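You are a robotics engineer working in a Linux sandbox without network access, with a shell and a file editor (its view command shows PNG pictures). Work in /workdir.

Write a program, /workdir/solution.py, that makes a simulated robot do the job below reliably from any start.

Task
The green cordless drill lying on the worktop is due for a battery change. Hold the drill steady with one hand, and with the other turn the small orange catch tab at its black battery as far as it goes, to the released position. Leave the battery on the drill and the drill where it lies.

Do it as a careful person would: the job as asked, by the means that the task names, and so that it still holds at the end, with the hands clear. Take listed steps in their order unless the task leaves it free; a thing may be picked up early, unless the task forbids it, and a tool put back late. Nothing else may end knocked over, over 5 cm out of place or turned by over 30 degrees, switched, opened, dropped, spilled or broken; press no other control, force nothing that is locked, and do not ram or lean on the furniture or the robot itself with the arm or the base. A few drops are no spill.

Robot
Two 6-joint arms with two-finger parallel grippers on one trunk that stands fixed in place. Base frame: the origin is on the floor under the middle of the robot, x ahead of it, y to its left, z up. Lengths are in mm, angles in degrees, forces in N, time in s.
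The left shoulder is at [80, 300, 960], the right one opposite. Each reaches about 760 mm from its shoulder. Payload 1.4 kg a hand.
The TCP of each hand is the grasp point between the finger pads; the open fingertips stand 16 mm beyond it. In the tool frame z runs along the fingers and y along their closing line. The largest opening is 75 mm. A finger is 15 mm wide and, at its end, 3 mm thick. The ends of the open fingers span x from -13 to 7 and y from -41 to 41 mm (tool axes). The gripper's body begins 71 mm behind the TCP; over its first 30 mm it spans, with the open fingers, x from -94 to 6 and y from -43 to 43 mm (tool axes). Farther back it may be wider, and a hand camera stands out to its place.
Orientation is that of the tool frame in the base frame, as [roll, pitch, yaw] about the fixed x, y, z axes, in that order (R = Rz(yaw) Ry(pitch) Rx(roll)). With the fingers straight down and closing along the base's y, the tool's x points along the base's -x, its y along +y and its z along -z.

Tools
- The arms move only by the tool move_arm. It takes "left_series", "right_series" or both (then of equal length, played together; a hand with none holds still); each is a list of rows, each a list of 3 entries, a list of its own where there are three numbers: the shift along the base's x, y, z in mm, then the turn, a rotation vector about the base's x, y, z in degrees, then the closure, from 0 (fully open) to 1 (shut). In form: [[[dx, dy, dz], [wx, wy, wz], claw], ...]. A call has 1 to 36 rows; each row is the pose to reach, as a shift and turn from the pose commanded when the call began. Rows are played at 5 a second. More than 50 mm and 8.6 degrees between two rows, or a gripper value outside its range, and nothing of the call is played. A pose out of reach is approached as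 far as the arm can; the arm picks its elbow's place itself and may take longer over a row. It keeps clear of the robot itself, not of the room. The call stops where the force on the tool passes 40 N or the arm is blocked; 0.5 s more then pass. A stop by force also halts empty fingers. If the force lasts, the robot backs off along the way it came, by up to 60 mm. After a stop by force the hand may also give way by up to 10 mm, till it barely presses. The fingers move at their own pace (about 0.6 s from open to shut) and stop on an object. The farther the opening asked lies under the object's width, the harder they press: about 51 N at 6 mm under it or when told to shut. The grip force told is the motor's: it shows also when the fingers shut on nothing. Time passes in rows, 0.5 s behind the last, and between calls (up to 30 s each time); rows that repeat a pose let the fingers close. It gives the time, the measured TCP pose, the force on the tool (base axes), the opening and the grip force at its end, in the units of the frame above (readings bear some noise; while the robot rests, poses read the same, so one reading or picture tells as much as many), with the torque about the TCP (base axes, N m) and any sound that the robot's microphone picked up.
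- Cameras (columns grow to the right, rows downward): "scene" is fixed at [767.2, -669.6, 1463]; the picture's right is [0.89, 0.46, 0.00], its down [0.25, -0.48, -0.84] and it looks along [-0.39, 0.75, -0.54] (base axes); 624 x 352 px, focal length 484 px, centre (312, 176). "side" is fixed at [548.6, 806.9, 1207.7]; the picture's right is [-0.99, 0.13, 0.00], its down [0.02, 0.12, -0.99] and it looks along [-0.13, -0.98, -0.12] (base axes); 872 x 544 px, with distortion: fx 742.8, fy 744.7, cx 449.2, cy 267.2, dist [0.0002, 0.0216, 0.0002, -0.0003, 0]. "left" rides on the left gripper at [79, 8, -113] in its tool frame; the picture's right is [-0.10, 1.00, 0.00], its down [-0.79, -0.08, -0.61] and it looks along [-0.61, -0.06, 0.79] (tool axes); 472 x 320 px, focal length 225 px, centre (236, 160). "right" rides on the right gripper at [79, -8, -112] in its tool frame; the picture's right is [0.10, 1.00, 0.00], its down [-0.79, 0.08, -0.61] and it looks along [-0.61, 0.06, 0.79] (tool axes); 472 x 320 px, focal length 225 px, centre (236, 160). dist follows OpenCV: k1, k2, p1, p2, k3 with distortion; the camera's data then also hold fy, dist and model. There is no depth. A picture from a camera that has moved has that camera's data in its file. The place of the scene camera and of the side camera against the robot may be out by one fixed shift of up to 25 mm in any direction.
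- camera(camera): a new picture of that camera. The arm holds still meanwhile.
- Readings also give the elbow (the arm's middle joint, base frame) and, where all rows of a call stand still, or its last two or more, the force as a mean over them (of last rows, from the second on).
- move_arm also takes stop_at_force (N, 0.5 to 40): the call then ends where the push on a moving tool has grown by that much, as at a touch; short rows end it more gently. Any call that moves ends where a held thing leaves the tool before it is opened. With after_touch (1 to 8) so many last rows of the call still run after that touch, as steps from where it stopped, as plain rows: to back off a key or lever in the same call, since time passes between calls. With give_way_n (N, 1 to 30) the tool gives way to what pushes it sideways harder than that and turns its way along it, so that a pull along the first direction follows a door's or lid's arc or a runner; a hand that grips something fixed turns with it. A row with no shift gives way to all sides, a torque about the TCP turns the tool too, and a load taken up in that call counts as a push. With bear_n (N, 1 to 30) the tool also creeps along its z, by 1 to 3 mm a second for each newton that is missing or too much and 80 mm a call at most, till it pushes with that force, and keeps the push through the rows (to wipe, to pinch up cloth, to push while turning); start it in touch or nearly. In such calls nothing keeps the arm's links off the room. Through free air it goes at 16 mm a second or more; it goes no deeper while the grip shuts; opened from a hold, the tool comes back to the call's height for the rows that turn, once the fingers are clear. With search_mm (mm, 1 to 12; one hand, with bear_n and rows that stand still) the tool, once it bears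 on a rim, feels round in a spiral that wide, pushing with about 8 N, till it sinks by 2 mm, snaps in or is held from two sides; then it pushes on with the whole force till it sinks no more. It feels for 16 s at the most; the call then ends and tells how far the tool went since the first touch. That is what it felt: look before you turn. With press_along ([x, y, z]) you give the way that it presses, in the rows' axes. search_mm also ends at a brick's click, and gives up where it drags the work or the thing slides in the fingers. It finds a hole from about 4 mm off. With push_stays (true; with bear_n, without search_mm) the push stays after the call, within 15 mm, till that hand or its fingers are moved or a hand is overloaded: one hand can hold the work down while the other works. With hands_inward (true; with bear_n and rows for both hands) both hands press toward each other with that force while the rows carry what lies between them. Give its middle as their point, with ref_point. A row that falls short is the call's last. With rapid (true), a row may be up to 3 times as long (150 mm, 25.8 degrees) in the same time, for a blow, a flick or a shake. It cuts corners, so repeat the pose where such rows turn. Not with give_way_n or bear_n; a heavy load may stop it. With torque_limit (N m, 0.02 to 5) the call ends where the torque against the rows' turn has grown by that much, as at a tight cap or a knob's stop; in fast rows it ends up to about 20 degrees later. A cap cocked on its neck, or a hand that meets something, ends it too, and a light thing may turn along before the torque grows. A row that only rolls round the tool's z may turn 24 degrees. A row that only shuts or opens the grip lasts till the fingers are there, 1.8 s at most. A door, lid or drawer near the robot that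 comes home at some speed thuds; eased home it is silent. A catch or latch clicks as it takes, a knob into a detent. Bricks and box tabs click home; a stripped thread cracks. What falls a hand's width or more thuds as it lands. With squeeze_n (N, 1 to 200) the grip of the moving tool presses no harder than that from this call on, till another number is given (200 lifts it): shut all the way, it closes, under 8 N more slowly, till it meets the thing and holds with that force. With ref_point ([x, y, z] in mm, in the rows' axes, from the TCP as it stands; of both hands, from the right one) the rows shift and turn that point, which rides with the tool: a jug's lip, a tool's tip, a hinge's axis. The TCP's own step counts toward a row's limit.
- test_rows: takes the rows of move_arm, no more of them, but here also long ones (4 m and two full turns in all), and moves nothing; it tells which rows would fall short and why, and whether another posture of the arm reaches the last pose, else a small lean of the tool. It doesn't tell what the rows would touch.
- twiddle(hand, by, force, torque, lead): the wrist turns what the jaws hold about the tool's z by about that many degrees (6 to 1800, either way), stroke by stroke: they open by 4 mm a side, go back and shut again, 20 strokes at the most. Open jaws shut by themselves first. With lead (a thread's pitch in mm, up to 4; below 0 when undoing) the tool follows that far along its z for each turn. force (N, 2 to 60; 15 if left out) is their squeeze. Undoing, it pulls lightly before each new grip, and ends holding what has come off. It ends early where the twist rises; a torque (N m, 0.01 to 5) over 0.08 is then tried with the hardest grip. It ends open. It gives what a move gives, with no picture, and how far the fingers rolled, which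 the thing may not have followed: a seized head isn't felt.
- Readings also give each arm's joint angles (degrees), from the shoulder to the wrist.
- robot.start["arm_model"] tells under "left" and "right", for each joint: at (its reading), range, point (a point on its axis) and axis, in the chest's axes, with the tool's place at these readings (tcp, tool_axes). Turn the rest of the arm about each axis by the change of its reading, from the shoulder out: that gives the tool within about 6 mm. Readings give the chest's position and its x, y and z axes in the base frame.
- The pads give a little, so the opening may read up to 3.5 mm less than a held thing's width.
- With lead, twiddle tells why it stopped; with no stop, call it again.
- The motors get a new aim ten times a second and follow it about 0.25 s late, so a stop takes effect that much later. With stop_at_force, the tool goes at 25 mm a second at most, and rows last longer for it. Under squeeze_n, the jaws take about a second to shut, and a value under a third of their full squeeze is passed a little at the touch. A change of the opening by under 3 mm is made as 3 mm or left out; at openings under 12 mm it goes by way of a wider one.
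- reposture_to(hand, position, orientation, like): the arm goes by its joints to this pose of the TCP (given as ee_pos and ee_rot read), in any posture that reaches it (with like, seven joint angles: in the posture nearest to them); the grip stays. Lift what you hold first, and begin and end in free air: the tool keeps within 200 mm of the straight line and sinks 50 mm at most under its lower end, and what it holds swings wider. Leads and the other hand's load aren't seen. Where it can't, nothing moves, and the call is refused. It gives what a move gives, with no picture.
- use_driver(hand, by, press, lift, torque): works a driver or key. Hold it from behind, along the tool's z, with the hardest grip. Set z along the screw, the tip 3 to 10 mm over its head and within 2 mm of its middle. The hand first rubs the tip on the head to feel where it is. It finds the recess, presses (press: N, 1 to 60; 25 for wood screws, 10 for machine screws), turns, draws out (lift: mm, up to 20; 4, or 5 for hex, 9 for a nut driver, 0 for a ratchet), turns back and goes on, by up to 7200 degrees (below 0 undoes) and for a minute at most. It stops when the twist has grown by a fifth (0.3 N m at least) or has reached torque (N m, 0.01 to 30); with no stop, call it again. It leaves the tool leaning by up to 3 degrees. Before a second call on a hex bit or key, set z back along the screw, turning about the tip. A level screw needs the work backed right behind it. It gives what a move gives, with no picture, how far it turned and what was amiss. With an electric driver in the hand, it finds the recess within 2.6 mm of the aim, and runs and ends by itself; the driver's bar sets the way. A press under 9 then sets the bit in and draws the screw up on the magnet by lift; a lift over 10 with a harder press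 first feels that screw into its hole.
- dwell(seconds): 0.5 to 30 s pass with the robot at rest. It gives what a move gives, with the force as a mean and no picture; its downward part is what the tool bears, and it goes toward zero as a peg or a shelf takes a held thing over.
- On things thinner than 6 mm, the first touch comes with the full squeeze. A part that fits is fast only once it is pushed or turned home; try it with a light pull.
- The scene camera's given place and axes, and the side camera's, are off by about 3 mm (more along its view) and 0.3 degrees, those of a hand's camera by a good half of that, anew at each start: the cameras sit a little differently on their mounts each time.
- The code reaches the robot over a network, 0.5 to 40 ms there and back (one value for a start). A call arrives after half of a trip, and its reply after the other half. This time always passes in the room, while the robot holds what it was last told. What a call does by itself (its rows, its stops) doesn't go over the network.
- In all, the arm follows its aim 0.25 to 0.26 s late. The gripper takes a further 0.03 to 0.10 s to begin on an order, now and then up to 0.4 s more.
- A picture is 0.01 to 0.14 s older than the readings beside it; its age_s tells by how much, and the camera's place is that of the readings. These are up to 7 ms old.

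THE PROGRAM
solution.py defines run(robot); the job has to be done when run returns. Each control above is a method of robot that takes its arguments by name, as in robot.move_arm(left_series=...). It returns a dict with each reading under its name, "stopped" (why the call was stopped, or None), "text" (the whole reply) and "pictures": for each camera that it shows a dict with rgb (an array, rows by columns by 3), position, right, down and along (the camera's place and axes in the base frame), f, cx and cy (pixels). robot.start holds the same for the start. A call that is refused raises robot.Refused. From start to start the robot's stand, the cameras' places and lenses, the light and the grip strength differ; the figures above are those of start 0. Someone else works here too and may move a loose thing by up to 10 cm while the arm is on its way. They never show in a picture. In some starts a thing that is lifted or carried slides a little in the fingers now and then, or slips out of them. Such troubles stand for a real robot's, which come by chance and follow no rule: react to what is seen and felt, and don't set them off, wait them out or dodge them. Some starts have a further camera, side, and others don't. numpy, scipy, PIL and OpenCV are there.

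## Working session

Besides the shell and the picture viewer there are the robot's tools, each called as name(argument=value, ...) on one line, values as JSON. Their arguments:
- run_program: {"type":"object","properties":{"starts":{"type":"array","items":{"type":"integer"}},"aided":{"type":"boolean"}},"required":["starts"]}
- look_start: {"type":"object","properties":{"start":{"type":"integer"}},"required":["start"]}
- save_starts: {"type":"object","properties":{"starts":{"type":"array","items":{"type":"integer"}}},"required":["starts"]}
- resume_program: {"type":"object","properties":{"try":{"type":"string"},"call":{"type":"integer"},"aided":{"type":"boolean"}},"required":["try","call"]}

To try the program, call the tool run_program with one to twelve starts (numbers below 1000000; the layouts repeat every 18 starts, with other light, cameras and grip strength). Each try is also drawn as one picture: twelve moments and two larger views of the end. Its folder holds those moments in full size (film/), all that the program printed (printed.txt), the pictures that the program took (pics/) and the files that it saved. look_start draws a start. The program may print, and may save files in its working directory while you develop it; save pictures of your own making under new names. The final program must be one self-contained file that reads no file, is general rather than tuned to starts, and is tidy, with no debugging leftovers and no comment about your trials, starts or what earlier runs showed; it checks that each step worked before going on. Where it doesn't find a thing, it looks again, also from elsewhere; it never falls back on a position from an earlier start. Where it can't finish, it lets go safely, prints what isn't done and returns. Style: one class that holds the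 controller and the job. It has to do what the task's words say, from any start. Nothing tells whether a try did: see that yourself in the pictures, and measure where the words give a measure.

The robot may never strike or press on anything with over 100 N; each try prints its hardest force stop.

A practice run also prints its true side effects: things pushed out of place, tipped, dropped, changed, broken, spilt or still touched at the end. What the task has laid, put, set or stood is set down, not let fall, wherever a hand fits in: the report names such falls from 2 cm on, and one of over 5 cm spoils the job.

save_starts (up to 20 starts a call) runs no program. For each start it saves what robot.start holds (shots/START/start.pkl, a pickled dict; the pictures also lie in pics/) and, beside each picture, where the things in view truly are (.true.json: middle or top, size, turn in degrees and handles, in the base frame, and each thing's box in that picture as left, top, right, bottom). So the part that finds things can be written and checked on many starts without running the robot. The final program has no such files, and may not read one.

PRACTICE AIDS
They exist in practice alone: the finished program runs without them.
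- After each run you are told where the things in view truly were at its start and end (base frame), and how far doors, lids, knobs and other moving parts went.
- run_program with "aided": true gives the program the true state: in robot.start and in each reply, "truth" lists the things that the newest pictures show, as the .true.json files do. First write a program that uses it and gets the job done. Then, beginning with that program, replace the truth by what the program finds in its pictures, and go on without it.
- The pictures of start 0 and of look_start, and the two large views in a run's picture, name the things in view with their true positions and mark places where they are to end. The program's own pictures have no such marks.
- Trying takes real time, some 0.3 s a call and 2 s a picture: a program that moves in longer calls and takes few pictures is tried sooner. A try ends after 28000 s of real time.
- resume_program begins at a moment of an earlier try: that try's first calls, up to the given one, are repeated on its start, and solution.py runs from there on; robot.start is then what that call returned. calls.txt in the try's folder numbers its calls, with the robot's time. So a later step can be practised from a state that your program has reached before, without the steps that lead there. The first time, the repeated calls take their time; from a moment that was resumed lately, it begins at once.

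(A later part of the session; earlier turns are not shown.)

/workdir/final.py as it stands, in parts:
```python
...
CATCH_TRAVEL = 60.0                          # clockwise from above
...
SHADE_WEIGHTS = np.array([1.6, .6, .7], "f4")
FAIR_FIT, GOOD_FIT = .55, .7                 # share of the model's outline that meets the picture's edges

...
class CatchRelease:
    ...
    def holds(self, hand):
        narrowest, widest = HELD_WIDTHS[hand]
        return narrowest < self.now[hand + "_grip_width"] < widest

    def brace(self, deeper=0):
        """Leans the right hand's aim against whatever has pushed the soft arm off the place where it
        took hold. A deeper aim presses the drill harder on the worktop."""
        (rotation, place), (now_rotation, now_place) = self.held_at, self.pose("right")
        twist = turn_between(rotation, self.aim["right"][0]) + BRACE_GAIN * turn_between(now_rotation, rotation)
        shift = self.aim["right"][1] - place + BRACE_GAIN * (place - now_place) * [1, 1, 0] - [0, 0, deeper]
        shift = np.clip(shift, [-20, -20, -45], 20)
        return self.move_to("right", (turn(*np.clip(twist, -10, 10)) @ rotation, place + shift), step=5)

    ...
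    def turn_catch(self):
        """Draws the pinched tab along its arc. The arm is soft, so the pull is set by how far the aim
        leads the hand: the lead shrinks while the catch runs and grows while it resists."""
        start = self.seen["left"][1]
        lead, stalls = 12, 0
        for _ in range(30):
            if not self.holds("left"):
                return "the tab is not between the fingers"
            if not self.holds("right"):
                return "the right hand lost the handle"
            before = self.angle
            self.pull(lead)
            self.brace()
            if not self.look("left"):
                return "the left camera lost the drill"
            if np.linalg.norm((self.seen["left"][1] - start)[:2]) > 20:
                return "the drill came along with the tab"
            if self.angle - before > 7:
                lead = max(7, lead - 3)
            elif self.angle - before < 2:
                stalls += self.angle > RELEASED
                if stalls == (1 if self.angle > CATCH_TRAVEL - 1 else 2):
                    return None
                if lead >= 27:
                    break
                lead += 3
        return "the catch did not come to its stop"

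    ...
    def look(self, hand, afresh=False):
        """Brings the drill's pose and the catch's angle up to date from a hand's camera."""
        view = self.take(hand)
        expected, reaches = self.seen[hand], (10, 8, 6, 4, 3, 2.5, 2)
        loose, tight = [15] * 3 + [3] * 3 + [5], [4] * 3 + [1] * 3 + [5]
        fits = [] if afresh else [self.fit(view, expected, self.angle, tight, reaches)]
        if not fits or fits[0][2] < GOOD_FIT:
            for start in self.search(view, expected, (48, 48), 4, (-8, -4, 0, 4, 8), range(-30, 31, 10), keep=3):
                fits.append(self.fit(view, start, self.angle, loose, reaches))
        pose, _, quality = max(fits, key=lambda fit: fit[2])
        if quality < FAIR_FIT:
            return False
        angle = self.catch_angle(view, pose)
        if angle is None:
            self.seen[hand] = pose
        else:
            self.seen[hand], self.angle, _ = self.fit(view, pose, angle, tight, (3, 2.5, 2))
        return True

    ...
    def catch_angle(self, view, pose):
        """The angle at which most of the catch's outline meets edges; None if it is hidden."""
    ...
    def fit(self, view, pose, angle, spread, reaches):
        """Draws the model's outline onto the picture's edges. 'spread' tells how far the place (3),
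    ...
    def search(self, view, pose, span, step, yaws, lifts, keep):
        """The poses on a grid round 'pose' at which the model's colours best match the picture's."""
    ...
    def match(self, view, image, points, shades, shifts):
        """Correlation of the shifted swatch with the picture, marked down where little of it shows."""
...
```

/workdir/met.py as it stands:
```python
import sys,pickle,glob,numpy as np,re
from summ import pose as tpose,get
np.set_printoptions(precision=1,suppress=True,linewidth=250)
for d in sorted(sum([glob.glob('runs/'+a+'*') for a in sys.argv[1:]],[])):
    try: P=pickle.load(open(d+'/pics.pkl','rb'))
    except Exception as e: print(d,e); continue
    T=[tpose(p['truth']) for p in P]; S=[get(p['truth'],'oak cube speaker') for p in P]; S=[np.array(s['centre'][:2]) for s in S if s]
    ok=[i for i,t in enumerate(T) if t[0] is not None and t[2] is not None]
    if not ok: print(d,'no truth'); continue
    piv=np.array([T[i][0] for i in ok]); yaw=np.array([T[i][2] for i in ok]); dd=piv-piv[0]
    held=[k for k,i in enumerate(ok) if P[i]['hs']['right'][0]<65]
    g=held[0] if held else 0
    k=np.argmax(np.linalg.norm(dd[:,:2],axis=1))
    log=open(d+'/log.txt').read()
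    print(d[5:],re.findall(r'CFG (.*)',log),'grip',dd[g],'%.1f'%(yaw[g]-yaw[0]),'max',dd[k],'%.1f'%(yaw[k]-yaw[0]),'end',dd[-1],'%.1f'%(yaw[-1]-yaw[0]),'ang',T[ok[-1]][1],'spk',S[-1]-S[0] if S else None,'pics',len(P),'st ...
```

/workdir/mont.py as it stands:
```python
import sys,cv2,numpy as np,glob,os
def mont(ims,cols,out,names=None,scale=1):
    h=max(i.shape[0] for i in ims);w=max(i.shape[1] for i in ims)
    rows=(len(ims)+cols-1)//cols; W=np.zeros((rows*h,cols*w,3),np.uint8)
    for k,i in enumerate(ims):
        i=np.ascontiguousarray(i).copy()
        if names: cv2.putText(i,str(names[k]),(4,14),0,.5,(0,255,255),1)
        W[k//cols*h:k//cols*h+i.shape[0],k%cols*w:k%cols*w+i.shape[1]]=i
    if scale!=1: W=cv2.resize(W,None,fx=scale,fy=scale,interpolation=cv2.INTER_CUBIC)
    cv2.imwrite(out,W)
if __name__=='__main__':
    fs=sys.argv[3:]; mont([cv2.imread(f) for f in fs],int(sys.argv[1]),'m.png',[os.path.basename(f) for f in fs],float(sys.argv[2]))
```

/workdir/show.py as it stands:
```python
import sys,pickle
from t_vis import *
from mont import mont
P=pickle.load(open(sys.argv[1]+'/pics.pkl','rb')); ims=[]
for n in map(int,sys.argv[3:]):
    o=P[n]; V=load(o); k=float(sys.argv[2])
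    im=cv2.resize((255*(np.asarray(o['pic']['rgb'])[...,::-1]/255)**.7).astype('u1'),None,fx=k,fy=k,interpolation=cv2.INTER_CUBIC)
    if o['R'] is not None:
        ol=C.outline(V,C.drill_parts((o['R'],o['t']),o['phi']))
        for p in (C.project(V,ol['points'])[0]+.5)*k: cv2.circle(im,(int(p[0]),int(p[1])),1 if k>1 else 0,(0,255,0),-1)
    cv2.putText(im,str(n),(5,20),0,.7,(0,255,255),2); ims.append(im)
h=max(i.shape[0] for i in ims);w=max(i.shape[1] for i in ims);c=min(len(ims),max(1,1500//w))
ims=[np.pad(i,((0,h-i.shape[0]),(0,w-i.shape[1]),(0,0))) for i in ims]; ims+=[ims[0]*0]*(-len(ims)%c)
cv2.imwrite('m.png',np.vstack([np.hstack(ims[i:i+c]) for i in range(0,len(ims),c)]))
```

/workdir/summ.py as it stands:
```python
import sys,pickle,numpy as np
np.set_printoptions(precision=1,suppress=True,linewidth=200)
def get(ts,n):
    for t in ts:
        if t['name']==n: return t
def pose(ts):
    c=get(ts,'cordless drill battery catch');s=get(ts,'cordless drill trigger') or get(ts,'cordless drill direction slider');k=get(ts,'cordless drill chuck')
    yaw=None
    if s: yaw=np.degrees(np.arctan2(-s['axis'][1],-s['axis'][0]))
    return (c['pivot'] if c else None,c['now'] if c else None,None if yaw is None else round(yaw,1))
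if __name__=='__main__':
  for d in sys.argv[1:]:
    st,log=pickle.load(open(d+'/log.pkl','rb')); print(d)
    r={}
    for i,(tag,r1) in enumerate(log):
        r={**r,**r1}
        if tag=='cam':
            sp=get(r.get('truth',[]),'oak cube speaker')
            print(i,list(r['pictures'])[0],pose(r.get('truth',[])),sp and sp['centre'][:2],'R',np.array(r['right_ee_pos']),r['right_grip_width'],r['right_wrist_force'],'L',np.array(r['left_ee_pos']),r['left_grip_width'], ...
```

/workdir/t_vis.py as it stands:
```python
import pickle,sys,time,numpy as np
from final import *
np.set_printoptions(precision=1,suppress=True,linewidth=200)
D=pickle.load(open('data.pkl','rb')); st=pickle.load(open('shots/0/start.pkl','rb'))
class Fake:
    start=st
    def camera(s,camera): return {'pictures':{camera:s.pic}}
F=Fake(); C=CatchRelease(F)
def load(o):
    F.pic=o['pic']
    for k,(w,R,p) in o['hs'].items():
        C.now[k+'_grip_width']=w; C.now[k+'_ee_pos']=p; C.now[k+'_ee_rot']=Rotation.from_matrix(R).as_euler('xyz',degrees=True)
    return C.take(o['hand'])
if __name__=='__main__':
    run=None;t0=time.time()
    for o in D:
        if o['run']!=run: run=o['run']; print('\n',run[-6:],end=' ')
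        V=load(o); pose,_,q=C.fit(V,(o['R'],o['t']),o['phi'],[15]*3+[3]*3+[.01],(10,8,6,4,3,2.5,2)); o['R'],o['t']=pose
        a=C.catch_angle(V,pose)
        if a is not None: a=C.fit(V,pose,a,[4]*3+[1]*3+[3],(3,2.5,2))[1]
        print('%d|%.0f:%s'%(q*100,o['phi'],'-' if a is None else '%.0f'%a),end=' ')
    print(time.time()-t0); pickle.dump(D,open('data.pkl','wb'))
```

```bash
cd /workdir && python3 show.py runs/010_start7 1.5 15 19 20 23; grep LOOK runs/010_start3/log.txt | sed 's/.*phi//; s/TRUE.*\] \(.*\) yaw.*/\1/' | tr '\n' ';'
```

```text
 0.0 [0.83, 0.83, 0.82] 0.0; 0.0 [0.62, 0.61, 0.61, 0.61] 0.0; 0.0 [0.65, 0.65, 0.64, 0.64] 0.0; 0.0 [0.7, 0.7, 0.7, 0.7] 0.0; 0.0 [0.74] -0.0; 0.3 [0.91, 0.98, 0.89, 0.99] -0.0; 0.0 [0.93, 0.93] 0.0; -0.3 [0.92, 0.92] -0.0; 0.1 [0.96, 0.95] -0.0; 2.5 [0.89, 0.89] 2.7; 4.4 [0.94, 0.94] 4.3; 5.8 [0.94, 0.93] 5.7; 12.7 [0.94, 0.94] 12.6; 21.5 [0.9, 0.9] 21.5; 29.8 [0.84, 0.84] 29.8; 35.6 [0.81, 0.8] 35.6; 40.9 [0.76, 0.76] 40.8; 45.1 [0.74, 0.74] 45.4; 49.5 [0.67, 0.66, 0.66, 0.66, 0.67] 50.0; 55.6 [0.68, 0.7, 0.69, 0.69, 0.66] 55.8; 59.8 [0.71, 0.7] 60.0; 60.0 [0.7, 0.7] 60.0; 59.9 [0.79, 0.8] 60.0;
```

View /workdir/m.png

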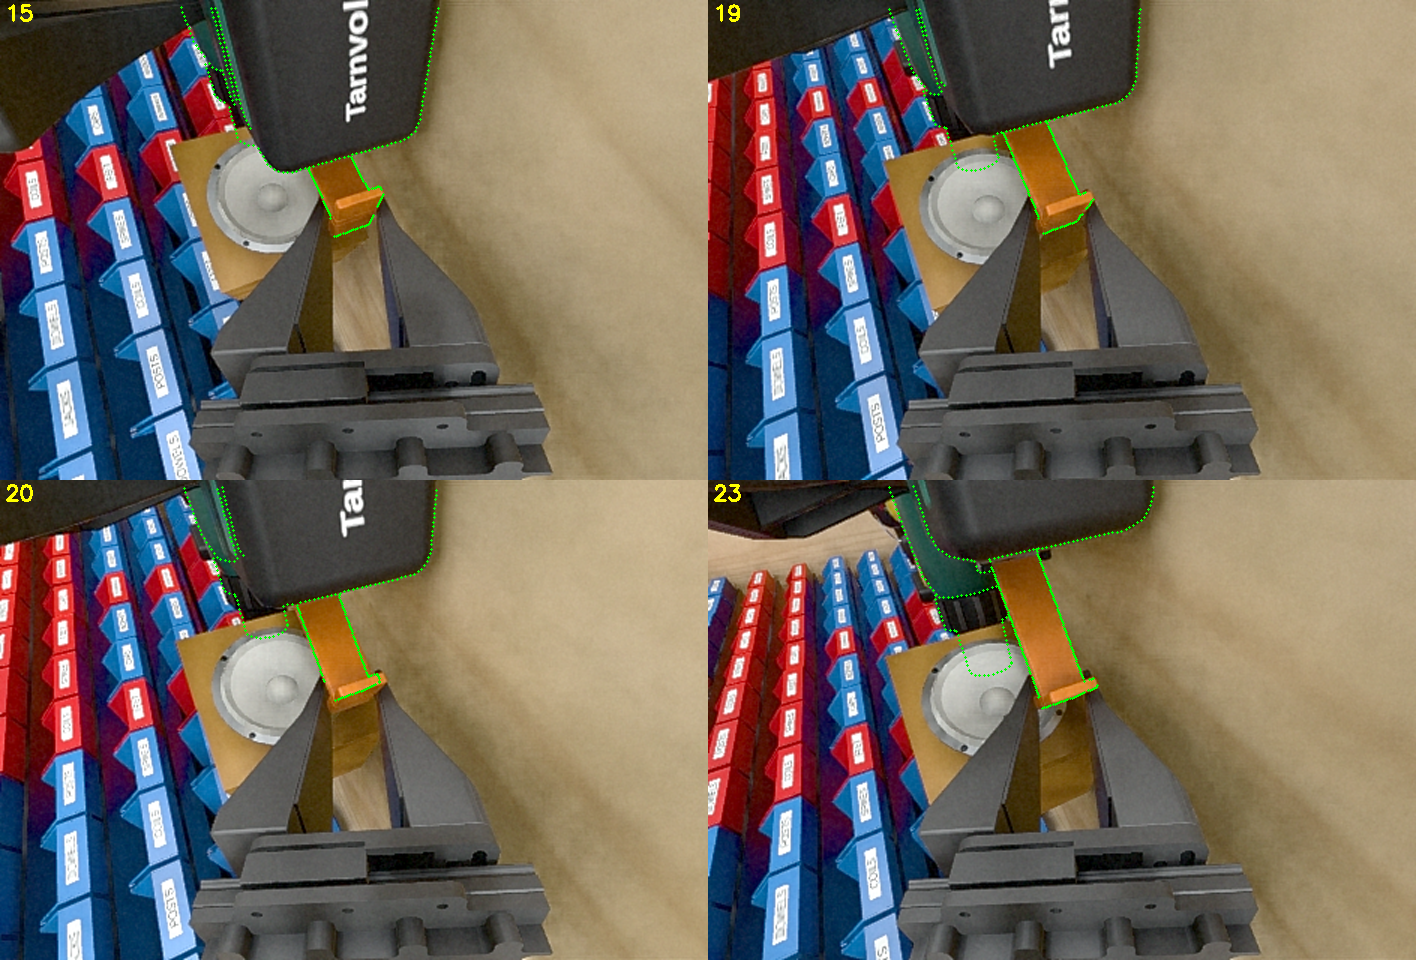

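```bash
cd /workdir && python3 - <<'E'
s=open('final.py').read()
s=s.replace("if stalls == (1 if self.angle > CATCH_TRAVEL - 1 else 2):","if stalls >= (1 if self.angle > CATCH_TRAVEL - 1 else 2):")
s=s.replace("shift = np.clip(shift, [-20, -20, -45], 20)","shift = np.clip(shift, [-8, -8, -45], 8)").replace("np.clip(twist, -10, 10)","np.clip(twist, -4, 4)")
old=s[s.index("        fits = [] if afresh else"):s.index("        angle = self.catch_angle(view, pose)")]
new='''        held = self.holds("right") and not afresh
        good, fair = (FAIR_FIT, POOR_FIT) if held else (GOOD_FIT, FAIR_FIT)
        fits = [] if afresh else [self.fit(view, expected, self.angle, tight, reaches)]
        if not fits or fits[0][2] < good:
            for start in self.search(view, expected, (48, 48), 4, (-8, -4, 0, 4, 8), range(-30, 31, 10), keep=3):
                fits.append(self.fit(view, start, self.angle, loose, reaches))
        pose, _, quality = max(fits, key=lambda fit: fit[2])
        if quality < fair:
            return False
'''
s=s.replace(old,new)
s=s.replace("FAIR_FIT, GOOD_FIT = .55, .7                 # share","POOR_FIT, FAIR_FIT, GOOD_FIT = .4, .55, .7   # share")
open('final.py','w').write(s)
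E
```

```text
(no output)
```

run_program(starts=[9,10,11,12,13,14,15,16], aided=true)

```text
start 9: the program ran to its end; ended at 97 s after 91 calls; force stops 0; side effects: none; picture: runs/011_start9/film.png
truly, at the start (base frame, mm): cordless drill middle [557.0, -109.0, 948.0], turned 177.0 degrees; cordless drill battery catch middle [548.0, 6.0, 948.0], turned to 0.0 degrees (shut 0.0, open 60.0); hex key middle [435.0, -178.0, 922.0], turned -80.0 degrees; spanner middle [445.0, -512.0, 924.0], turned -96.0 degrees; audio jack middle [578.0, 198.0, 926.0], turned -70.0 degrees; glue gun power switch middle [608.0, -359.0, 982.0], turned to -7.0 degrees (shut -7.0, open 7.0); cordless drill trigger middle [569.0, -117.0, 948.0], slid to -0.0 (shut 0.0, open 8.0); clear bit tray middle [640.0, 312.0, 940.0], turned -90.0 degrees; glue gun middle [648.0, -391.0, 948.0], turned 34.0 degrees; drill battery middle [506.0, -16.0, 948.0], turned -156.0 degrees; boring bit middle [668.0, 326.0, 934.0], turned -90.0 degrees; safety goggles middle [560.0, -591.0, 957.0], turned -90.0 degrees; cordless drill chuck middle [669.0, -128.0, 948.0], turned to -0.0 degrees (shut 0.0, open 360.0)
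truly, at the end (base frame, mm): cordless drill middle [559.0, -111.0, 948.0], turned 174.0 degrees; cordless drill battery catch middle [589.0, -4.0, 948.0], turned to 60.0 degrees (shut 0.0, open 60.0); hex key middle [435.0, -178.0, 922.0], turned -80.0 degrees; spanner middle [445.0, -512.0, 924.0], turned -96.0 degrees; glue gun power switch middle [608.0, -359.0, 982.0], turned to -7.0 degrees (shut -7.0, open 7.0); cordless drill direction slider middle [584.0, -196.0, 948.0], slid to -0.0 (shut 0.0, open 14.0); audio jack middle [578.0, 198.0, 926.0], turned -70.0 degrees; cordless drill trigger middle [571.0, -119.0, 948.0], slid to -0.0 (shut 0.0, open 8.0); glue gun middle [648.0, -391.0, 948.0], turned 34.0 degrees; boring bit middle [640.0, 326.0, 933.0], turned -90.0 degrees; clear bit tray middle [640.0, 312.0, 940.0], turned -90.0 degrees; drill battery middle [511.0, -16.0, 948.0], turned -154.0 degrees; safety goggles middle [560.0, -591.0, 957.0], turned -90.0 degrees; boring bit middle [668.0, 326.0, 934.0], turned -90.0 degrees; drill press chuck guard middle [632.0, 535.0, 1236.0], turned to 0.0 degrees (shut 0.0, open 85.0); cordless drill chuck middle [671.0, -133.0, 948.0], turned to 0.0 degrees (shut 0.0, open 360.0)
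truly, parts that move: cordless drill battery catch turns from 0 (shut) to 60 (open) degrees: 0 at the start, 0 to 60 on the way, 60 at the end; glue gun power switch turns from -7 (shut) to 7 (open) degrees: -7 at the start, -7 to -7 on the way, -7 at the end; cordless drill trigger slides from 0 (shut) to 8 (open) mm: -0 at the start, -0 to -0 on the way, -0 at the end; cordless drill chuck turns from 0 (shut) to 360 (open) degrees: -0 at the start, -0 to -0 on the way, 0 at the end; drill press chuck guard turns from 0 (shut) to 85 (open) degrees: 0 at the start, 0 to 0 on the way, 0 at the end; cordless drill direction slider slides from 0 (shut) to 14 (open) mm: -0 at the start, -0 to -0 on the way, -0 at the end
Done: the catch is at its released stop, and the hands are clear.

start 10: the program ran to its end; ended at 98 s after 91 calls; force stops 0; side effects: none; picture: runs/011_start10/film.png
truly, at the start (base frame, mm): cordless drill middle [507.0, -109.0, 948.0], turned 177.0 degrees; cordless drill battery catch middle [498.0, 6.0, 948.0], turned to 0.0 degrees (shut 0.0, open 60.0); spanner middle [395.0, -512.0, 924.0], turned -96.0 degrees; audio jack middle [528.0, 198.0, 926.0], turned -70.0 degrees; boring bit middle [562.0, 326.0, 931.0], turned -90.0 degrees; safety goggles middle [510.0, -591.0, 957.0], turned -90.0 degrees; boring bit middle [590.0, 326.0, 933.0], turned -90.0 degrees; clear bit tray middle [590.0, 312.0, 940.0], turned -90.0 degrees; boring bit middle [618.0, 326.0, 934.0], turned -90.0 degrees; hex key middle [385.0, -178.0, 922.0], turned -80.0 degrees; glue gun power switch middle [558.0, -359.0, 982.0], turned to -7.0 degrees (shut -7.0, open 7.0); drill battery middle [456.0, -16.0, 948.0], turned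 -156.0 degrees; glue gun middle [598.0, -391.0, 948.0], turned 34.0 degrees; drill press chuck guard middle [582.0, 535.0, 1236.0], turned to 0.0 degrees (shut 0.0, open 85.0); cordless drill direction slider middle [535.0, -194.0, 948.0], slid to 0.0 (shut 0.0, open 14.0); moisture meter middle [509.0, -772.0, 933.0], turned 8.0 degrees
truly, at the end (base frame, mm): cordless drill middle [508.0, -111.0, 948.0], turned 175.0 degrees; cordless drill battery catch middle [535.0, -3.0, 948.0], turned to 59.9 degrees (shut 0.0, open 60.0); hex key middle [385.0, -178.0, 922.0], turned -80.0 degrees; glue gun power switch middle [558.0, -359.0, 982.0], turned to -7.0 degrees (shut -7.0, open 7.0); spanner middle [395.0, -512.0, 924.0], turned -96.0 degrees; cordless drill direction slider middle [535.0, -195.0, 948.0], slid to 0.0 (shut 0.0, open 14.0); audio jack middle [528.0, 198.0, 926.0], turned -70.0 degrees; boring bit middle [562.0, 326.0, 931.0], turned -90.0 degrees; cordless drill trigger middle [520.0, -118.0, 948.0], slid to -0.0 (shut 0.0, open 8.0); glue gun middle [598.0, -391.0, 948.0], turned 34.0 degrees; boring bit middle [590.0, 326.0, 933.0], turned -90.0 degrees; clear bit tray middle [590.0, 312.0, 940.0], turned -90.0 degrees; drill battery middle [458.0, -16.0, 948.0], turned -153.0 degrees; boring bit middle [618.0, 326.0, 934.0], turned -90.0 degrees; safety goggles middle [510.0, -591.0, 957.0], turned -90.0 degrees; drill press chuck guard middle [582.0, 535.0, 1236.0], turned to 0.0 degrees (shut 0.0, open 85.0)
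truly, parts that move: cordless drill battery catch turns from 0 (shut) to 60 (open) degrees: 0 at the start, 0 to 60 on the way, 59.9 at the end; glue gun power switch turns from -7 (shut) to 7 (open) degrees: -7 at the start, -7 to -7 on the way, -7 at the end; drill press chuck guard turns from 0 (shut) to 85 (open) degrees: 0 at the start, 0 to 0 on the way, 0 at the end; cordless drill direction slider slides from 0 (shut) to 14 (open) mm: 0 at the start, 0 to 0 on the way, 0 at the end; cordless drill trigger slides from 0 (shut) to 8 (open) mm: -0 at the start, -0 to -0 on the way, -0 at the end; cordless drill chuck turns from 0 (shut) to 360 (open) degrees: -0 at the start, -0 to -0 on the way, 0 at the end
Done: the catch is at its released stop, and the hands are clear.

start 11: the program ran to its end; ended at 95 s after 89 calls; force stops 0; side effects: none; picture: runs/011_start11/film.png
truly, at the start (base frame, mm): cordless drill middle [507.0, -59.0, 948.0], turned 177.0 degrees; cordless drill battery catch middle [498.0, 56.0, 948.0], turned to 0.0 degrees (shut 0.0, open 60.0); spanner middle [395.0, -462.0, 924.0], turned -96.0 degrees; audio jack middle [528.0, 248.0, 926.0], turned -70.0 degrees; safety goggles middle [510.0, -541.0, 957.0], turned -90.0 degrees; boring bit middle [562.0, 376.0, 931.0], turned -90.0 degrees; clear bit tray middle [590.0, 362.0, 940.0], turned -90.0 degrees; boring bit middle [590.0, 376.0, 933.0], turned -90.0 degrees; drill battery middle [456.0, 34.0, 948.0], turned -156.0 degrees; boring bit middle [618.0, 376.0, 934.0], turned -90.0 degrees; glue gun power switch middle [558.0, -309.0, 982.0], turned to -7.0 degrees (shut -7.0, open 7.0); hex key middle [385.0, -128.0, 922.0], turned -80.0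 degrees; glue gun middle [598.0, -341.0, 948.0], turned 34.0 degrees; glue gun trigger middle [592.0, -355.0, 948.0], slid to -0.0 (shut 0.0, open 8.0); cross screwdriver middle [405.0, -811.0, 935.0], turned -82.0 degrees; moisture meter middle [509.0, -722.0, 933.0], turned 8.0 degrees
truly, at the end (base frame, mm): cordless drill middle [509.0, -62.0, 948.0], turned 174.0 degrees; cordless drill battery catch middle [538.0, 45.0, 948.0], turned to 59.9 degrees (shut 0.0, open 60.0); hex key middle [385.0, -128.0, 922.0], turned -80.0 degrees; spanner middle [395.0, -462.0, 924.0], turned -96.0 degrees; glue gun power switch middle [558.0, -309.0, 982.0], turned to -7.0 degrees (shut -7.0, open 7.0); audio jack middle [528.0, 248.0, 926.0], turned -70.0 degrees; cordless drill direction slider middle [533.0, -147.0, 948.0], slid to 0.0 (shut 0.0, open 14.0); boring bit middle [562.0, 376.0, 931.0], turned -90.0 degrees; glue gun middle [598.0, -341.0, 948.0], turned 34.0 degrees; safety goggles middle [510.0, -541.0, 957.0], turned -90.0 degrees; glue gun trigger middle [592.0, -355.0, 948.0], slid to -0.0 (shut 0.0, open 8.0); clear bit tray middle [590.0, 362.0, 940.0], turned -90.0 degrees; boring bit middle [590.0, 376.0, 933.0], turned -90.0 degrees; drill battery middle [461.0, 33.0, 948.0], turned -154.0 degrees; cordless drill trigger middle [521.0, -70.0, 948.0], slid to -0.0 (shut 0.0, open 8.0); boring bit middle [618.0, 376.0, 934.0], turned -90.0 degrees
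truly, parts that move: cordless drill battery catch turns from 0 (shut) to 60 (open) degrees: 0 at the start, 0 to 60 on the way, 59.9 at the end; glue gun power switch turns from -7 (shut) to 7 (open) degrees: -7 at the start, -7 to -7 on the way, -7 at the end; glue gun trigger slides from 0 (shut) to 8 (open) mm: -0 at the start, -0 to -0 on the way, -0 at the end; cordless drill direction slider slides from 0 (shut) to 14 (open) mm: 0 at the start, 0 to 0 on the way, 0 at the end; cordless drill trigger slides from 0 (shut) to 8 (open) mm: -0 at the start, -0 to -0 on the way, -0 at the end; cordless drill chuck turns from 0 (shut) to 360 (open) degrees: -0 at the start, -0 to -0 on the way, 0 at the end
Done: the catch is at its released stop, and the hands are clear.

start 12: the program ran to its end; ended at 106 s after 99 calls; force stops 0; side effects: none; picture: runs/011_start12/film.png
truly, at the start (base frame, mm): cordless drill middle [557.0, -109.0, 948.0], turned 177.0 degrees; cordless drill battery catch middle [548.0, 6.0, 948.0], turned to 0.0 degrees (shut 0.0, open 60.0); hex key middle [435.0, -178.0, 922.0], turned -80.0 degrees; spanner middle [445.0, -512.0, 924.0], turned -96.0 degrees; audio jack middle [578.0, 198.0, 926.0], turned -70.0 degrees; boring bit middle [612.0, 326.0, 931.0], turned -90.0 degrees; glue gun power switch middle [608.0, -359.0, 982.0], turned to -7.0 degrees (shut -7.0, open 7.0); cordless drill trigger middle [569.0, -117.0, 948.0], slid to -0.0 (shut 0.0, open 8.0); clear bit tray middle [640.0, 312.0, 940.0], turned -90.0 degrees; boring bit middle [640.0, 326.0, 933.0], turned -90.0 degrees; glue gun middle [648.0, -391.0, 948.0], turned 34.0 degrees; drill battery middle [506.0, -16.0, 948.0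], turned -156.0 degrees; boring bit middle [668.0, 326.0, 934.0], turned -90.0 degrees; safety goggles middle [560.0, -591.0, 957.0], turned -90.0 degrees
truly, at the end (base frame, mm): cordless drill middle [558.0, -111.0, 948.0], turned 175.0 degrees; cordless drill battery catch middle [586.0, -4.0, 948.0], turned to 60.0 degrees (shut 0.0, open 60.0); hex key middle [435.0, -178.0, 922.0], turned -80.0 degrees; spanner middle [445.0, -512.0, 924.0], turned -96.0 degrees; glue gun power switch middle [608.0, -359.0, 982.0], turned to -7.0 degrees (shut -7.0, open 7.0); cordless drill direction slider middle [583.0, -196.0, 948.0], slid to 0.0 (shut 0.0, open 14.0); audio jack middle [578.0, 198.0, 926.0], turned -70.0 degrees; cordless drill trigger middle [570.0, -119.0, 948.0], slid to -0.0 (shut 0.0, open 8.0); boring bit middle [612.0, 326.0, 931.0], turned -90.0 degrees; glue gun middle [648.0, -391.0, 948.0], turned 34.0 degrees; drill battery middle [509.0, -16.0, 948.0], turned -154.0 degrees; boring bit middle [640.0, 326.0, 933.0], turned -90.0 degrees; clear bit tray middle [640.0, 312.0, 940.0], turned -90.0 degrees; safety goggles middle [560.0, -591.0, 957.0], turned -90.0 degrees; boring bit middle [668.0, 326.0, 934.0], turned -90.0 degrees; drill press chuck guard middle [632.0, 535.0, 1236.0], turned to 0.0 degrees (shut 0.0, open 85.0)
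truly, parts that move: cordless drill battery catch turns from 0 (shut) to 60 (open) degrees: 0 at the start, 0 to 60 on the way, 60 at the end; glue gun power switch turns from -7 (shut) to 7 (open) degrees: -7 at the start, -7 to -7 on the way, -7 at the end; cordless drill trigger slides from 0 (shut) to 8 (open) mm: -0 at the start, -0 to -0 on the way, -0 at the end; drill press chuck guard turns from 0 (shut) to 85 (open) degrees: 0 at the start, 0 to 0 on the way, 0 at the end; cordless drill chuck turns from 0 (shut) to 360 (open) degrees: -0 at the start, -0 to -0 on the way, -0 at the end; cordless drill direction slider slides from 0 (shut) to 14 (open) mm: 0 at the start, 0 to 0 on the way, 0 at the end
Done: the catch is at its released stop, and the hands are clear.

start 13: the program ran to its end; ended at 99 s after 93 calls; force stops 0; side effects: none; picture: runs/011_start13/film.png
truly, at the start (base frame, mm): cordless drill middle [507.0, -109.0, 948.0], turned 177.0 degrees; cordless drill battery catch middle [498.0, 6.0, 948.0], turned to 0.0 degrees (shut 0.0, open 60.0); spanner middle [395.0, -512.0, 924.0], turned -96.0 degrees; audio jack middle [528.0, 198.0, 926.0], turned -70.0 degrees; boring bit middle [562.0, 326.0, 931.0], turned -90.0 degrees; safety goggles middle [510.0, -591.0, 957.0], turned -90.0 degrees; boring bit middle [590.0, 326.0, 933.0], turned -90.0 degrees; clear bit tray middle [590.0, 312.0, 940.0], turned -90.0 degrees; hex key middle [385.0, -178.0, 922.0], turned -80.0 degrees; glue gun power switch middle [558.0, -359.0, 982.0], turned to -7.0 degrees (shut -7.0, open 7.0); boring bit middle [618.0, 326.0, 934.0], turned -90.0 degrees; glue gun middle [598.0, -391.0, 948.0], turned 34.0 degrees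; drill battery middle [456.0, -16.0, 948.0], turned -156.0 degrees; cordless drill direction slider middle [535.0, -194.0, 948.0], slid to 0.0 (shut 0.0, open 14.0); drill press chuck guard middle [582.0, 535.0, 1236.0], turned to 0.0 degrees (shut 0.0, open 85.0); moisture meter middle [509.0, -772.0, 933.0], turned 8.0 degrees
truly, at the end (base frame, mm): cordless drill middle [510.0, -111.0, 948.0], turned 174.0 degrees; cordless drill battery catch middle [540.0, -4.0, 948.0], turned to 60.0 degrees (shut 0.0, open 60.0); hex key middle [385.0, -178.0, 922.0], turned -80.0 degrees; glue gun power switch middle [558.0, -359.0, 982.0], turned to -7.0 degrees (shut -7.0, open 7.0); spanner middle [395.0, -512.0, 924.0], turned -96.0 degrees; cordless drill direction slider middle [534.0, -196.0, 948.0], slid to 0.0 (shut 0.0, open 14.0); audio jack middle [528.0, 198.0, 926.0], turned -70.0 degrees; boring bit middle [562.0, 326.0, 931.0], turned -90.0 degrees; cordless drill trigger middle [521.0, -119.0, 948.0], slid to -0.0 (shut 0.0, open 8.0); glue gun middle [598.0, -391.0, 948.0], turned 34.0 degrees; boring bit middle [590.0, 326.0, 933.0], turned -90.0 degrees; clear bit tray middle [590.0, 312.0, 940.0], turned -90.0 degrees; drill battery middle [462.0, -16.0, 948.0], turned -155.0 degrees; boring bit middle [618.0, 326.0, 934.0], turned -90.0 degrees; safety goggles middle [510.0, -591.0, 957.0], turned -90.0 degrees; drill press chuck guard middle [582.0, 535.0, 1236.0], turned to 0.0 degrees (shut 0.0, open 85.0)
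truly, parts that move: cordless drill battery catch turns from 0 (shut) to 60 (open) degrees: 0 at the start, 0 to 60 on the way, 60 at the end; glue gun power switch turns from -7 (shut) to 7 (open) degrees: -7 at the start, -7 to -7 on the way, -7 at the end; cordless drill direction slider slides from 0 (shut) to 14 (open) mm: 0 at the start, 0 to 0 on the way, 0 at the end; drill press chuck guard turns from 0 (shut) to 85 (open) degrees: 0 at the start, 0 to 0 on the way, 0 at the end; cordless drill trigger slides from 0 (shut) to 8 (open) mm: -0 at the start, -0 to -0 on the way, -0 at the end; cordless drill chuck turns from 0 (shut) to 360 (open) degrees: -0 at the start, -0 to -0 on the way, 0 at the end
Done: the catch is at its released stop, and the hands are clear.

start 14: the program ran to its end; ended at 93 s after 85 calls; force stops 0; side effects: none; picture: runs/011_start14/film.png
truly, at the start (base frame, mm): cordless drill middle [507.0, -59.0, 948.0], turned 177.0 degrees; cordless drill battery catch middle [498.0, 56.0, 948.0], turned to 0.0 degrees (shut 0.0, open 60.0); spanner middle [395.0, -462.0, 924.0], turned -96.0 degrees; audio jack middle [528.0, 248.0, 926.0], turned -70.0 degrees; safety goggles middle [510.0, -541.0, 957.0], turned -90.0 degrees; clear bit tray middle [590.0, 362.0, 940.0], turned -90.0 degrees; drill battery middle [456.0, 34.0, 948.0], turned -156.0 degrees; glue gun power switch middle [558.0, -309.0, 982.0], turned to -7.0 degrees (shut -7.0, open 7.0); hex key middle [385.0, -128.0, 922.0], turned -80.0 degrees; cross screwdriver middle [405.0, -811.0, 935.0], turned -82.0 degrees; glue gun middle [598.0, -341.0, 948.0], turned 34.0 degrees; moisture meter middle [509.0, -722.0, 933.0],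 turned 8.0 degrees; glue gun trigger middle [592.0, -355.0, 948.0], slid to -0.0 (shut 0.0, open 8.0); moisture meter power switch middle [515.0, -765.0, 952.0], turned to -7.0 degrees (shut -7.0, open 7.0); cordless drill trigger middle [519.0, -67.0, 948.0], slid to -0.0 (shut 0.0, open 8.0); oak cube speaker middle [620.0, 9.0, 965.0], turned -102.0 degrees
truly, at the end (base frame, mm): cordless drill middle [510.0, -61.0, 948.0], turned 174.0 degrees; cordless drill battery catch middle [540.0, 46.0, 948.0], turned to 60.0 degrees (shut 0.0, open 60.0); hex key middle [385.0, -128.0, 922.0], turned -80.0 degrees; spanner middle [395.0, -462.0, 924.0], turned -96.0 degrees; glue gun power switch middle [558.0, -309.0, 982.0], turned to -7.0 degrees (shut -7.0, open 7.0); audio jack middle [528.0, 248.0, 926.0], turned -70.0 degrees; cordless drill direction slider middle [535.0, -146.0, 948.0], slid to 0.0 (shut 0.0, open 14.0); glue gun middle [598.0, -341.0, 948.0], turned 34.0 degrees; safety goggles middle [510.0, -541.0, 957.0], turned -90.0 degrees; glue gun trigger middle [592.0, -355.0, 948.0], slid to -0.0 (shut 0.0, open 8.0); drill battery middle [462.0, 35.0, 948.0], turned -154.0 degrees; clear bit tray middle [590.0, 362.0, 940.0], turned -90.0 degrees; cordless drill trigger middle [522.0, -68.0, 948.0], slid to -0.0 (shut 0.0, open 8.0); cordless drill chuck middle [622.0, -84.0, 948.0], turned to 0.0 degrees (shut 0.0, open 360.0)
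truly, parts that move: cordless drill battery catch turns from 0 (shut) to 60 (open) degrees: 0 at the start, 0 to 60 on the way, 60 at the end; glue gun power switch turns from -7 (shut) to 7 (open) degrees: -7 at the start, -7 to -7 on the way, -7 at the end; glue gun trigger slides from 0 (shut) to 8 (open) mm: -0 at the start, -0 to -0 on the way, -0 at the end; moisture meter power switch turns from -7 (shut) to 7 (open) degrees: -7 at the start, -7 to -7 on the way, -7 at the end; cordless drill trigger slides from 0 (shut) to 8 (open) mm: -0 at the start, -0 to -0 on the way, -0 at the end; top wide drawer slides from 0 (shut) to 400 (open) mm: 0 at the start, 0 to 0 on the way, 0 at the end; cordless drill direction slider slides from 0 (shut) to 14 (open) mm: 0 at the start, 0 to 0 on the way, 0 at the end; cordless drill chuck turns from 0 (shut) to 360 (open) degrees: -0 at the start, -0 to -0 on the way, 0 at the end
Done: the catch is at its released stop, and the hands are clear.

start 15: the program ran to its end; ended at 94 s after 89 calls; force stops 0; side effects: none; picture: runs/011_start15/film.png
truly, at the start (base frame, mm): cordless drill middle [507.0, -59.0, 948.0], turned 177.0 degrees; cordless drill battery catch middle [498.0, 56.0, 948.0], turned to 0.0 degrees (shut 0.0, open 60.0); spanner middle [395.0, -462.0, 924.0], turned -96.0 degrees; audio jack middle [528.0, 248.0, 926.0], turned -70.0 degrees; safety goggles middle [510.0, -541.0, 957.0], turned -90.0 degrees; boring bit middle [562.0, 376.0, 931.0], turned -90.0 degrees; clear bit tray middle [590.0, 362.0, 940.0], turned -90.0 degrees; boring bit middle [590.0, 376.0, 933.0], turned -90.0 degrees; drill battery middle [456.0, 34.0, 948.0], turned -156.0 degrees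; boring bit middle [618.0, 376.0, 934.0], turned -90.0 degrees; glue gun power switch middle [558.0, -309.0, 982.0], turned to -7.0 degrees (shut -7.0, open 7.0); hex key middle [385.0, -128.0, 922.0], turned -80.0 degrees; glue gun middle [598.0, -341.0, 948.0], turned 34.0 degrees; glue gun trigger middle [592.0, -355.0, 948.0], slid to -0.0 (shut 0.0, open 8.0); cross screwdriver middle [405.0, -811.0, 935.0], turned -82.0 degrees; moisture meter middle [509.0, -722.0, 933.0], turned 8.0 degrees
truly, at the end (base frame, mm): cordless drill middle [509.0, -62.0, 948.0], turned 174.0 degrees; cordless drill battery catch middle [539.0, 45.0, 948.0], turned to 60.0 degrees (shut 0.0, open 60.0); hex key middle [385.0, -128.0, 922.0], turned -80.0 degrees; spanner middle [395.0, -462.0, 924.0], turned -96.0 degrees; glue gun power switch middle [558.0, -309.0, 982.0], turned to -7.0 degrees (shut -7.0, open 7.0); audio jack middle [528.0, 248.0, 926.0], turned -70.0 degrees; cordless drill direction slider middle [533.0, -147.0, 948.0], slid to 0.0 (shut 0.0, open 14.0); boring bit middle [562.0, 376.0, 931.0], turned -90.0 degrees; glue gun middle [598.0, -341.0, 948.0], turned 34.0 degrees; safety goggles middle [510.0, -541.0, 957.0], turned -90.0 degrees; glue gun trigger middle [592.0, -355.0, 948.0], slid to -0.0 (shut 0.0, open 8.0); drill battery middle [462.0, 34.0, 948.0], turned -154.0 degrees; clear bit tray middle [590.0, 362.0, 940.0], turned -90.0 degrees; boring bit middle [590.0, 376.0, 933.0], turned -90.0 degrees; cordless drill trigger middle [521.0, -70.0, 948.0], slid to -0.0 (shut 0.0, open 8.0); boring bit middle [618.0, 376.0, 934.0], turned -90.0 degrees
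truly, parts that move: cordless drill battery catch turns from 0 (shut) to 60 (open) degrees: 0 at the start, 0 to 60 on the way, 60 at the end; glue gun power switch turns from -7 (shut) to 7 (open) degrees: -7 at the start, -7 to -7 on the way, -7 at the end; glue gun trigger slides from 0 (shut) to 8 (open) mm: -0 at the start, -0 to -0 on the way, -0 at the end; cordless drill direction slider slides from 0 (shut) to 14 (open) mm: 0 at the start, 0 to 0 on the way, 0 at the end; cordless drill trigger slides from 0 (shut) to 8 (open) mm: -0 at the start, -0 to -0 on the way, -0 at the end; cordless drill chuck turns from 0 (shut) to 360 (open) degrees: -0 at the start, -0 to -0 on the way, -0 at the end
Done: the catch is at its released stop, and the hands are clear.

start 16: the program ran to its end; ended at 95 s after 89 calls; force stops 0; side effects: none; picture: runs/011_start16/film.png
truly, at the start (base frame, mm): cordless drill middle [507.0, -59.0, 948.0], turned 177.0 degrees; cordless drill battery catch middle [498.0, 56.0, 948.0], turned to 0.0 degrees (shut 0.0, open 60.0); spanner middle [395.0, -462.0, 924.0], turned -96.0 degrees; audio jack middle [528.0, 248.0, 926.0], turned -70.0 degrees; safety goggles middle [510.0, -541.0, 957.0], turned -90.0 degrees; boring bit middle [562.0, 376.0, 931.0], turned -90.0 degrees; clear bit tray middle [590.0, 362.0, 940.0], turned -90.0 degrees; boring bit middle [590.0, 376.0, 933.0], turned -90.0 degrees; drill battery middle [456.0, 34.0, 948.0], turned -156.0 degrees; boring bit middle [618.0, 376.0, 934.0], turned -90.0 degrees; glue gun power switch middle [558.0, -309.0, 982.0], turned to -7.0 degrees (shut -7.0, open 7.0); hex key middle [385.0, -128.0, 922.0], turned -80.0 degrees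; glue gun middle [598.0, -341.0, 948.0], turned 34.0 degrees; moisture meter middle [509.0, -722.0, 933.0], turned 8.0 degrees; cross screwdriver middle [405.0, -811.0, 935.0], turned -82.0 degrees; moisture meter power switch middle [515.0, -765.0, 952.0], turned to -7.0 degrees (shut -7.0, open 7.0)
truly, at the end (base frame, mm): cordless drill middle [510.0, -59.0, 948.0], turned 177.0 degrees; cordless drill battery catch middle [534.0, 50.0, 948.0], turned to 60.0 degrees (shut 0.0, open 60.0); hex key middle [385.0, -128.0, 922.0], turned -80.0 degrees; spanner middle [395.0, -462.0, 924.0], turned -96.0 degrees; glue gun power switch middle [558.0, -309.0, 982.0], turned to -7.0 degrees (shut -7.0, open 7.0); audio jack middle [528.0, 248.0, 926.0], turned -70.0 degrees; boring bit middle [562.0, 376.0, 931.0], turned -90.0 degrees; glue gun middle [598.0, -341.0, 948.0], turned 34.0 degrees; cordless drill direction slider middle [538.0, -143.0, 948.0], slid to 0.0 (shut 0.0, open 14.0); safety goggles middle [510.0, -541.0, 957.0], turned -90.0 degrees; drill battery middle [457.0, 34.0, 948.0], turned -152.0 degrees; clear bit tray middle [590.0, 362.0, 940.0], turned -90.0 degrees; boring bit middle [590.0, 376.0, 933.0], turned -90.0 degrees; cordless drill trigger middle [522.0, -66.0, 948.0], slid to -0.0 (shut 0.0, open 8.0); boring bit middle [618.0, 376.0, 934.0], turned -90.0 degrees; drill press chuck guard middle [582.0, 585.0, 1236.0], turned to 0.0 degrees (shut 0.0, open 85.0)
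truly, parts that move: cordless drill battery catch turns from 0 (shut) to 60 (open) degrees: 0 at the start, 0 to 60 on the way, 60 at the end; glue gun power switch turns from -7 (shut) to 7 (open) degrees: -7 at the start, -7 to -7 on the way, -7 at the end; moisture meter power switch turns from -7 (shut) to 7 (open) degrees: -7 at the start, -7 to -7 on the way, -7 at the end; cordless drill direction slider slides from 0 (shut) to 14 (open) mm: 0 at the start, 0 to 0 on the way, 0 at the end; cordless drill trigger slides from 0 (shut) to 8 (open) mm: -0 at the start, -0 to -0 on the way, -0 at the end; drill press chuck guard turns from 0 (shut) to 85 (open) degrees: 0 at the start, 0 to 0 on the way, 0 at the end; cordless drill chuck turns from 0 (shut) to 360 (open) degrees: -0 at the start, -0 to 0.1 on the way, 0.1 at the end
Done: the catch is at its released stop, and the hands are clear.
```

```bash
cd /workdir && python3 met.py 011 | sed "s/\['{}'\]//"; cat > qs.py <<'E'
import sys,glob,re,numpy as np
for d in sorted(sum([glob.glob('runs/'+a+'*') for a in sys.argv[1:]],[])):
    R=[];Lq=[];E=[];last=None
    for l in open(d+'/log.txt'):
        m=re.match(r'LOOK \d+ (\w+) (\w+) .*phi (\S+) \[(.*?)\] TRUE .*\] (\S+) yaw',l)
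        if m:
            q=max(map(float,m[4].split(',')))
            (R if m[1]=='right' else Lq).append(q)
            if m[1]=='left': E.append(float(m[3])-float(m[5]))
            last=(m[1],m[3],m[5])
    print(d[5:],'R',R,'Lmin',min(Lq),'angle err %.1f %.1f'%(min(E),max(E)),last)
E
python3 qs.py 011
```

```text
011_start10  grip [-1.  1.  0.] 1.3 max [ 2. -1.  0.] -0.6 end [ 2. -1.  0.] -0.6 ang 59.9 spk [0. 0.] pics 25 stops 0 98
011_start11  grip [0. 0. 0.] 0.0 max [ 5. -3.  0.] -1.8 end [ 5. -3.  0.] -1.8 ang 59.9 spk [0. 0.] pics 25 stops 0 94
011_start12  grip [0. 0. 0.] 0.0 max [ 3. -2.  0.] -1.3 end [ 3. -2.  0.] -1.3 ang 60.0 spk [0. 0.] pics 28 stops 0 106
011_start13  grip [1. 0. 0.] 0.0 max [ 6. -2.  0.] -1.8 end [ 6. -2.  0.] -2.4 ang 60.0 spk [ 2. -3.] pics 27 stops 0 99
011_start14  grip [1. 0. 0.] 0.0 max [ 6. -2.  0.] -2.4 end [ 6. -1.  0.] -1.8 ang 60.0 spk [ 3. -5.] pics 24 stops 0 92
011_start15  grip [0. 0. 0.] 0.0 max [ 5. -2.  0.] -1.8 end [ 5. -2.  0.] -1.8 ang 60.0 spk [ 3. -5.] pics 25 stops 0 93
011_start16  grip [0. 2. 0.] 1.8 max [2. 1. 0.] 1.3 end [2. 1. 0.] 0.5 ang 60.0 spk [0. 0.] pics 23 stops 0 95
011_start9  grip [0. 0. 0.] 0.0 max [ 5. -2.  0.] -1.8 end [ 5. -1.  0.] -1.8 ang 60.0 spk [0. 0.] pics 24 stops 0 97
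011_start10 R [0.73, 0.57, 0.69, 0.64, 0.56, 0.73] Lmin 0.64 angle err -1.4 1.0 ('right', '59.8', '59.9')
011_start11 R [0.78, 0.71, 0.75, 0.73, 0.71, 0.78] Lmin 0.61 angle err -2.5 0.7 ('right', '59.7', '59.9')
011_start12 R [0.76, 0.63, 0.66, 0.69, 0.58, 0.79] Lmin 0.64 angle err -1.8 0.8 ('right', '60.0', '60.0')
011_start13 R [0.62, 0.74, 0.61, 0.64, 0.63, 0.59, 0.76] Lmin 0.7 angle err -1.1 0.6 ('right', '60.0', '60.0')
011_start14 R [0.74, 0.63, 0.77, 0.72, 0.69, 0.8] Lmin 0.7 angle err -0.4 0.8 ('right', '59.7', '60.0')
011_start15 R [0.8, 0.76, 0.75, 0.73, 0.74, 0.78, 0.79] Lmin 0.66 angle err -2.1 0.8 ('right', '59.7', '60.0')
011_start16 R [0.7, 0.59, 0.59, 0.62, 0.68] Lmin 0.59 angle err -0.8 0.5 ('right', '59.5', '60.0')
011_start9 R [0.73, 0.61, 0.72, 0.69, 0.71, 0.74] Lmin 0.62 angle err -0.9 0.2 ('right', '59.3', '60.0')
```

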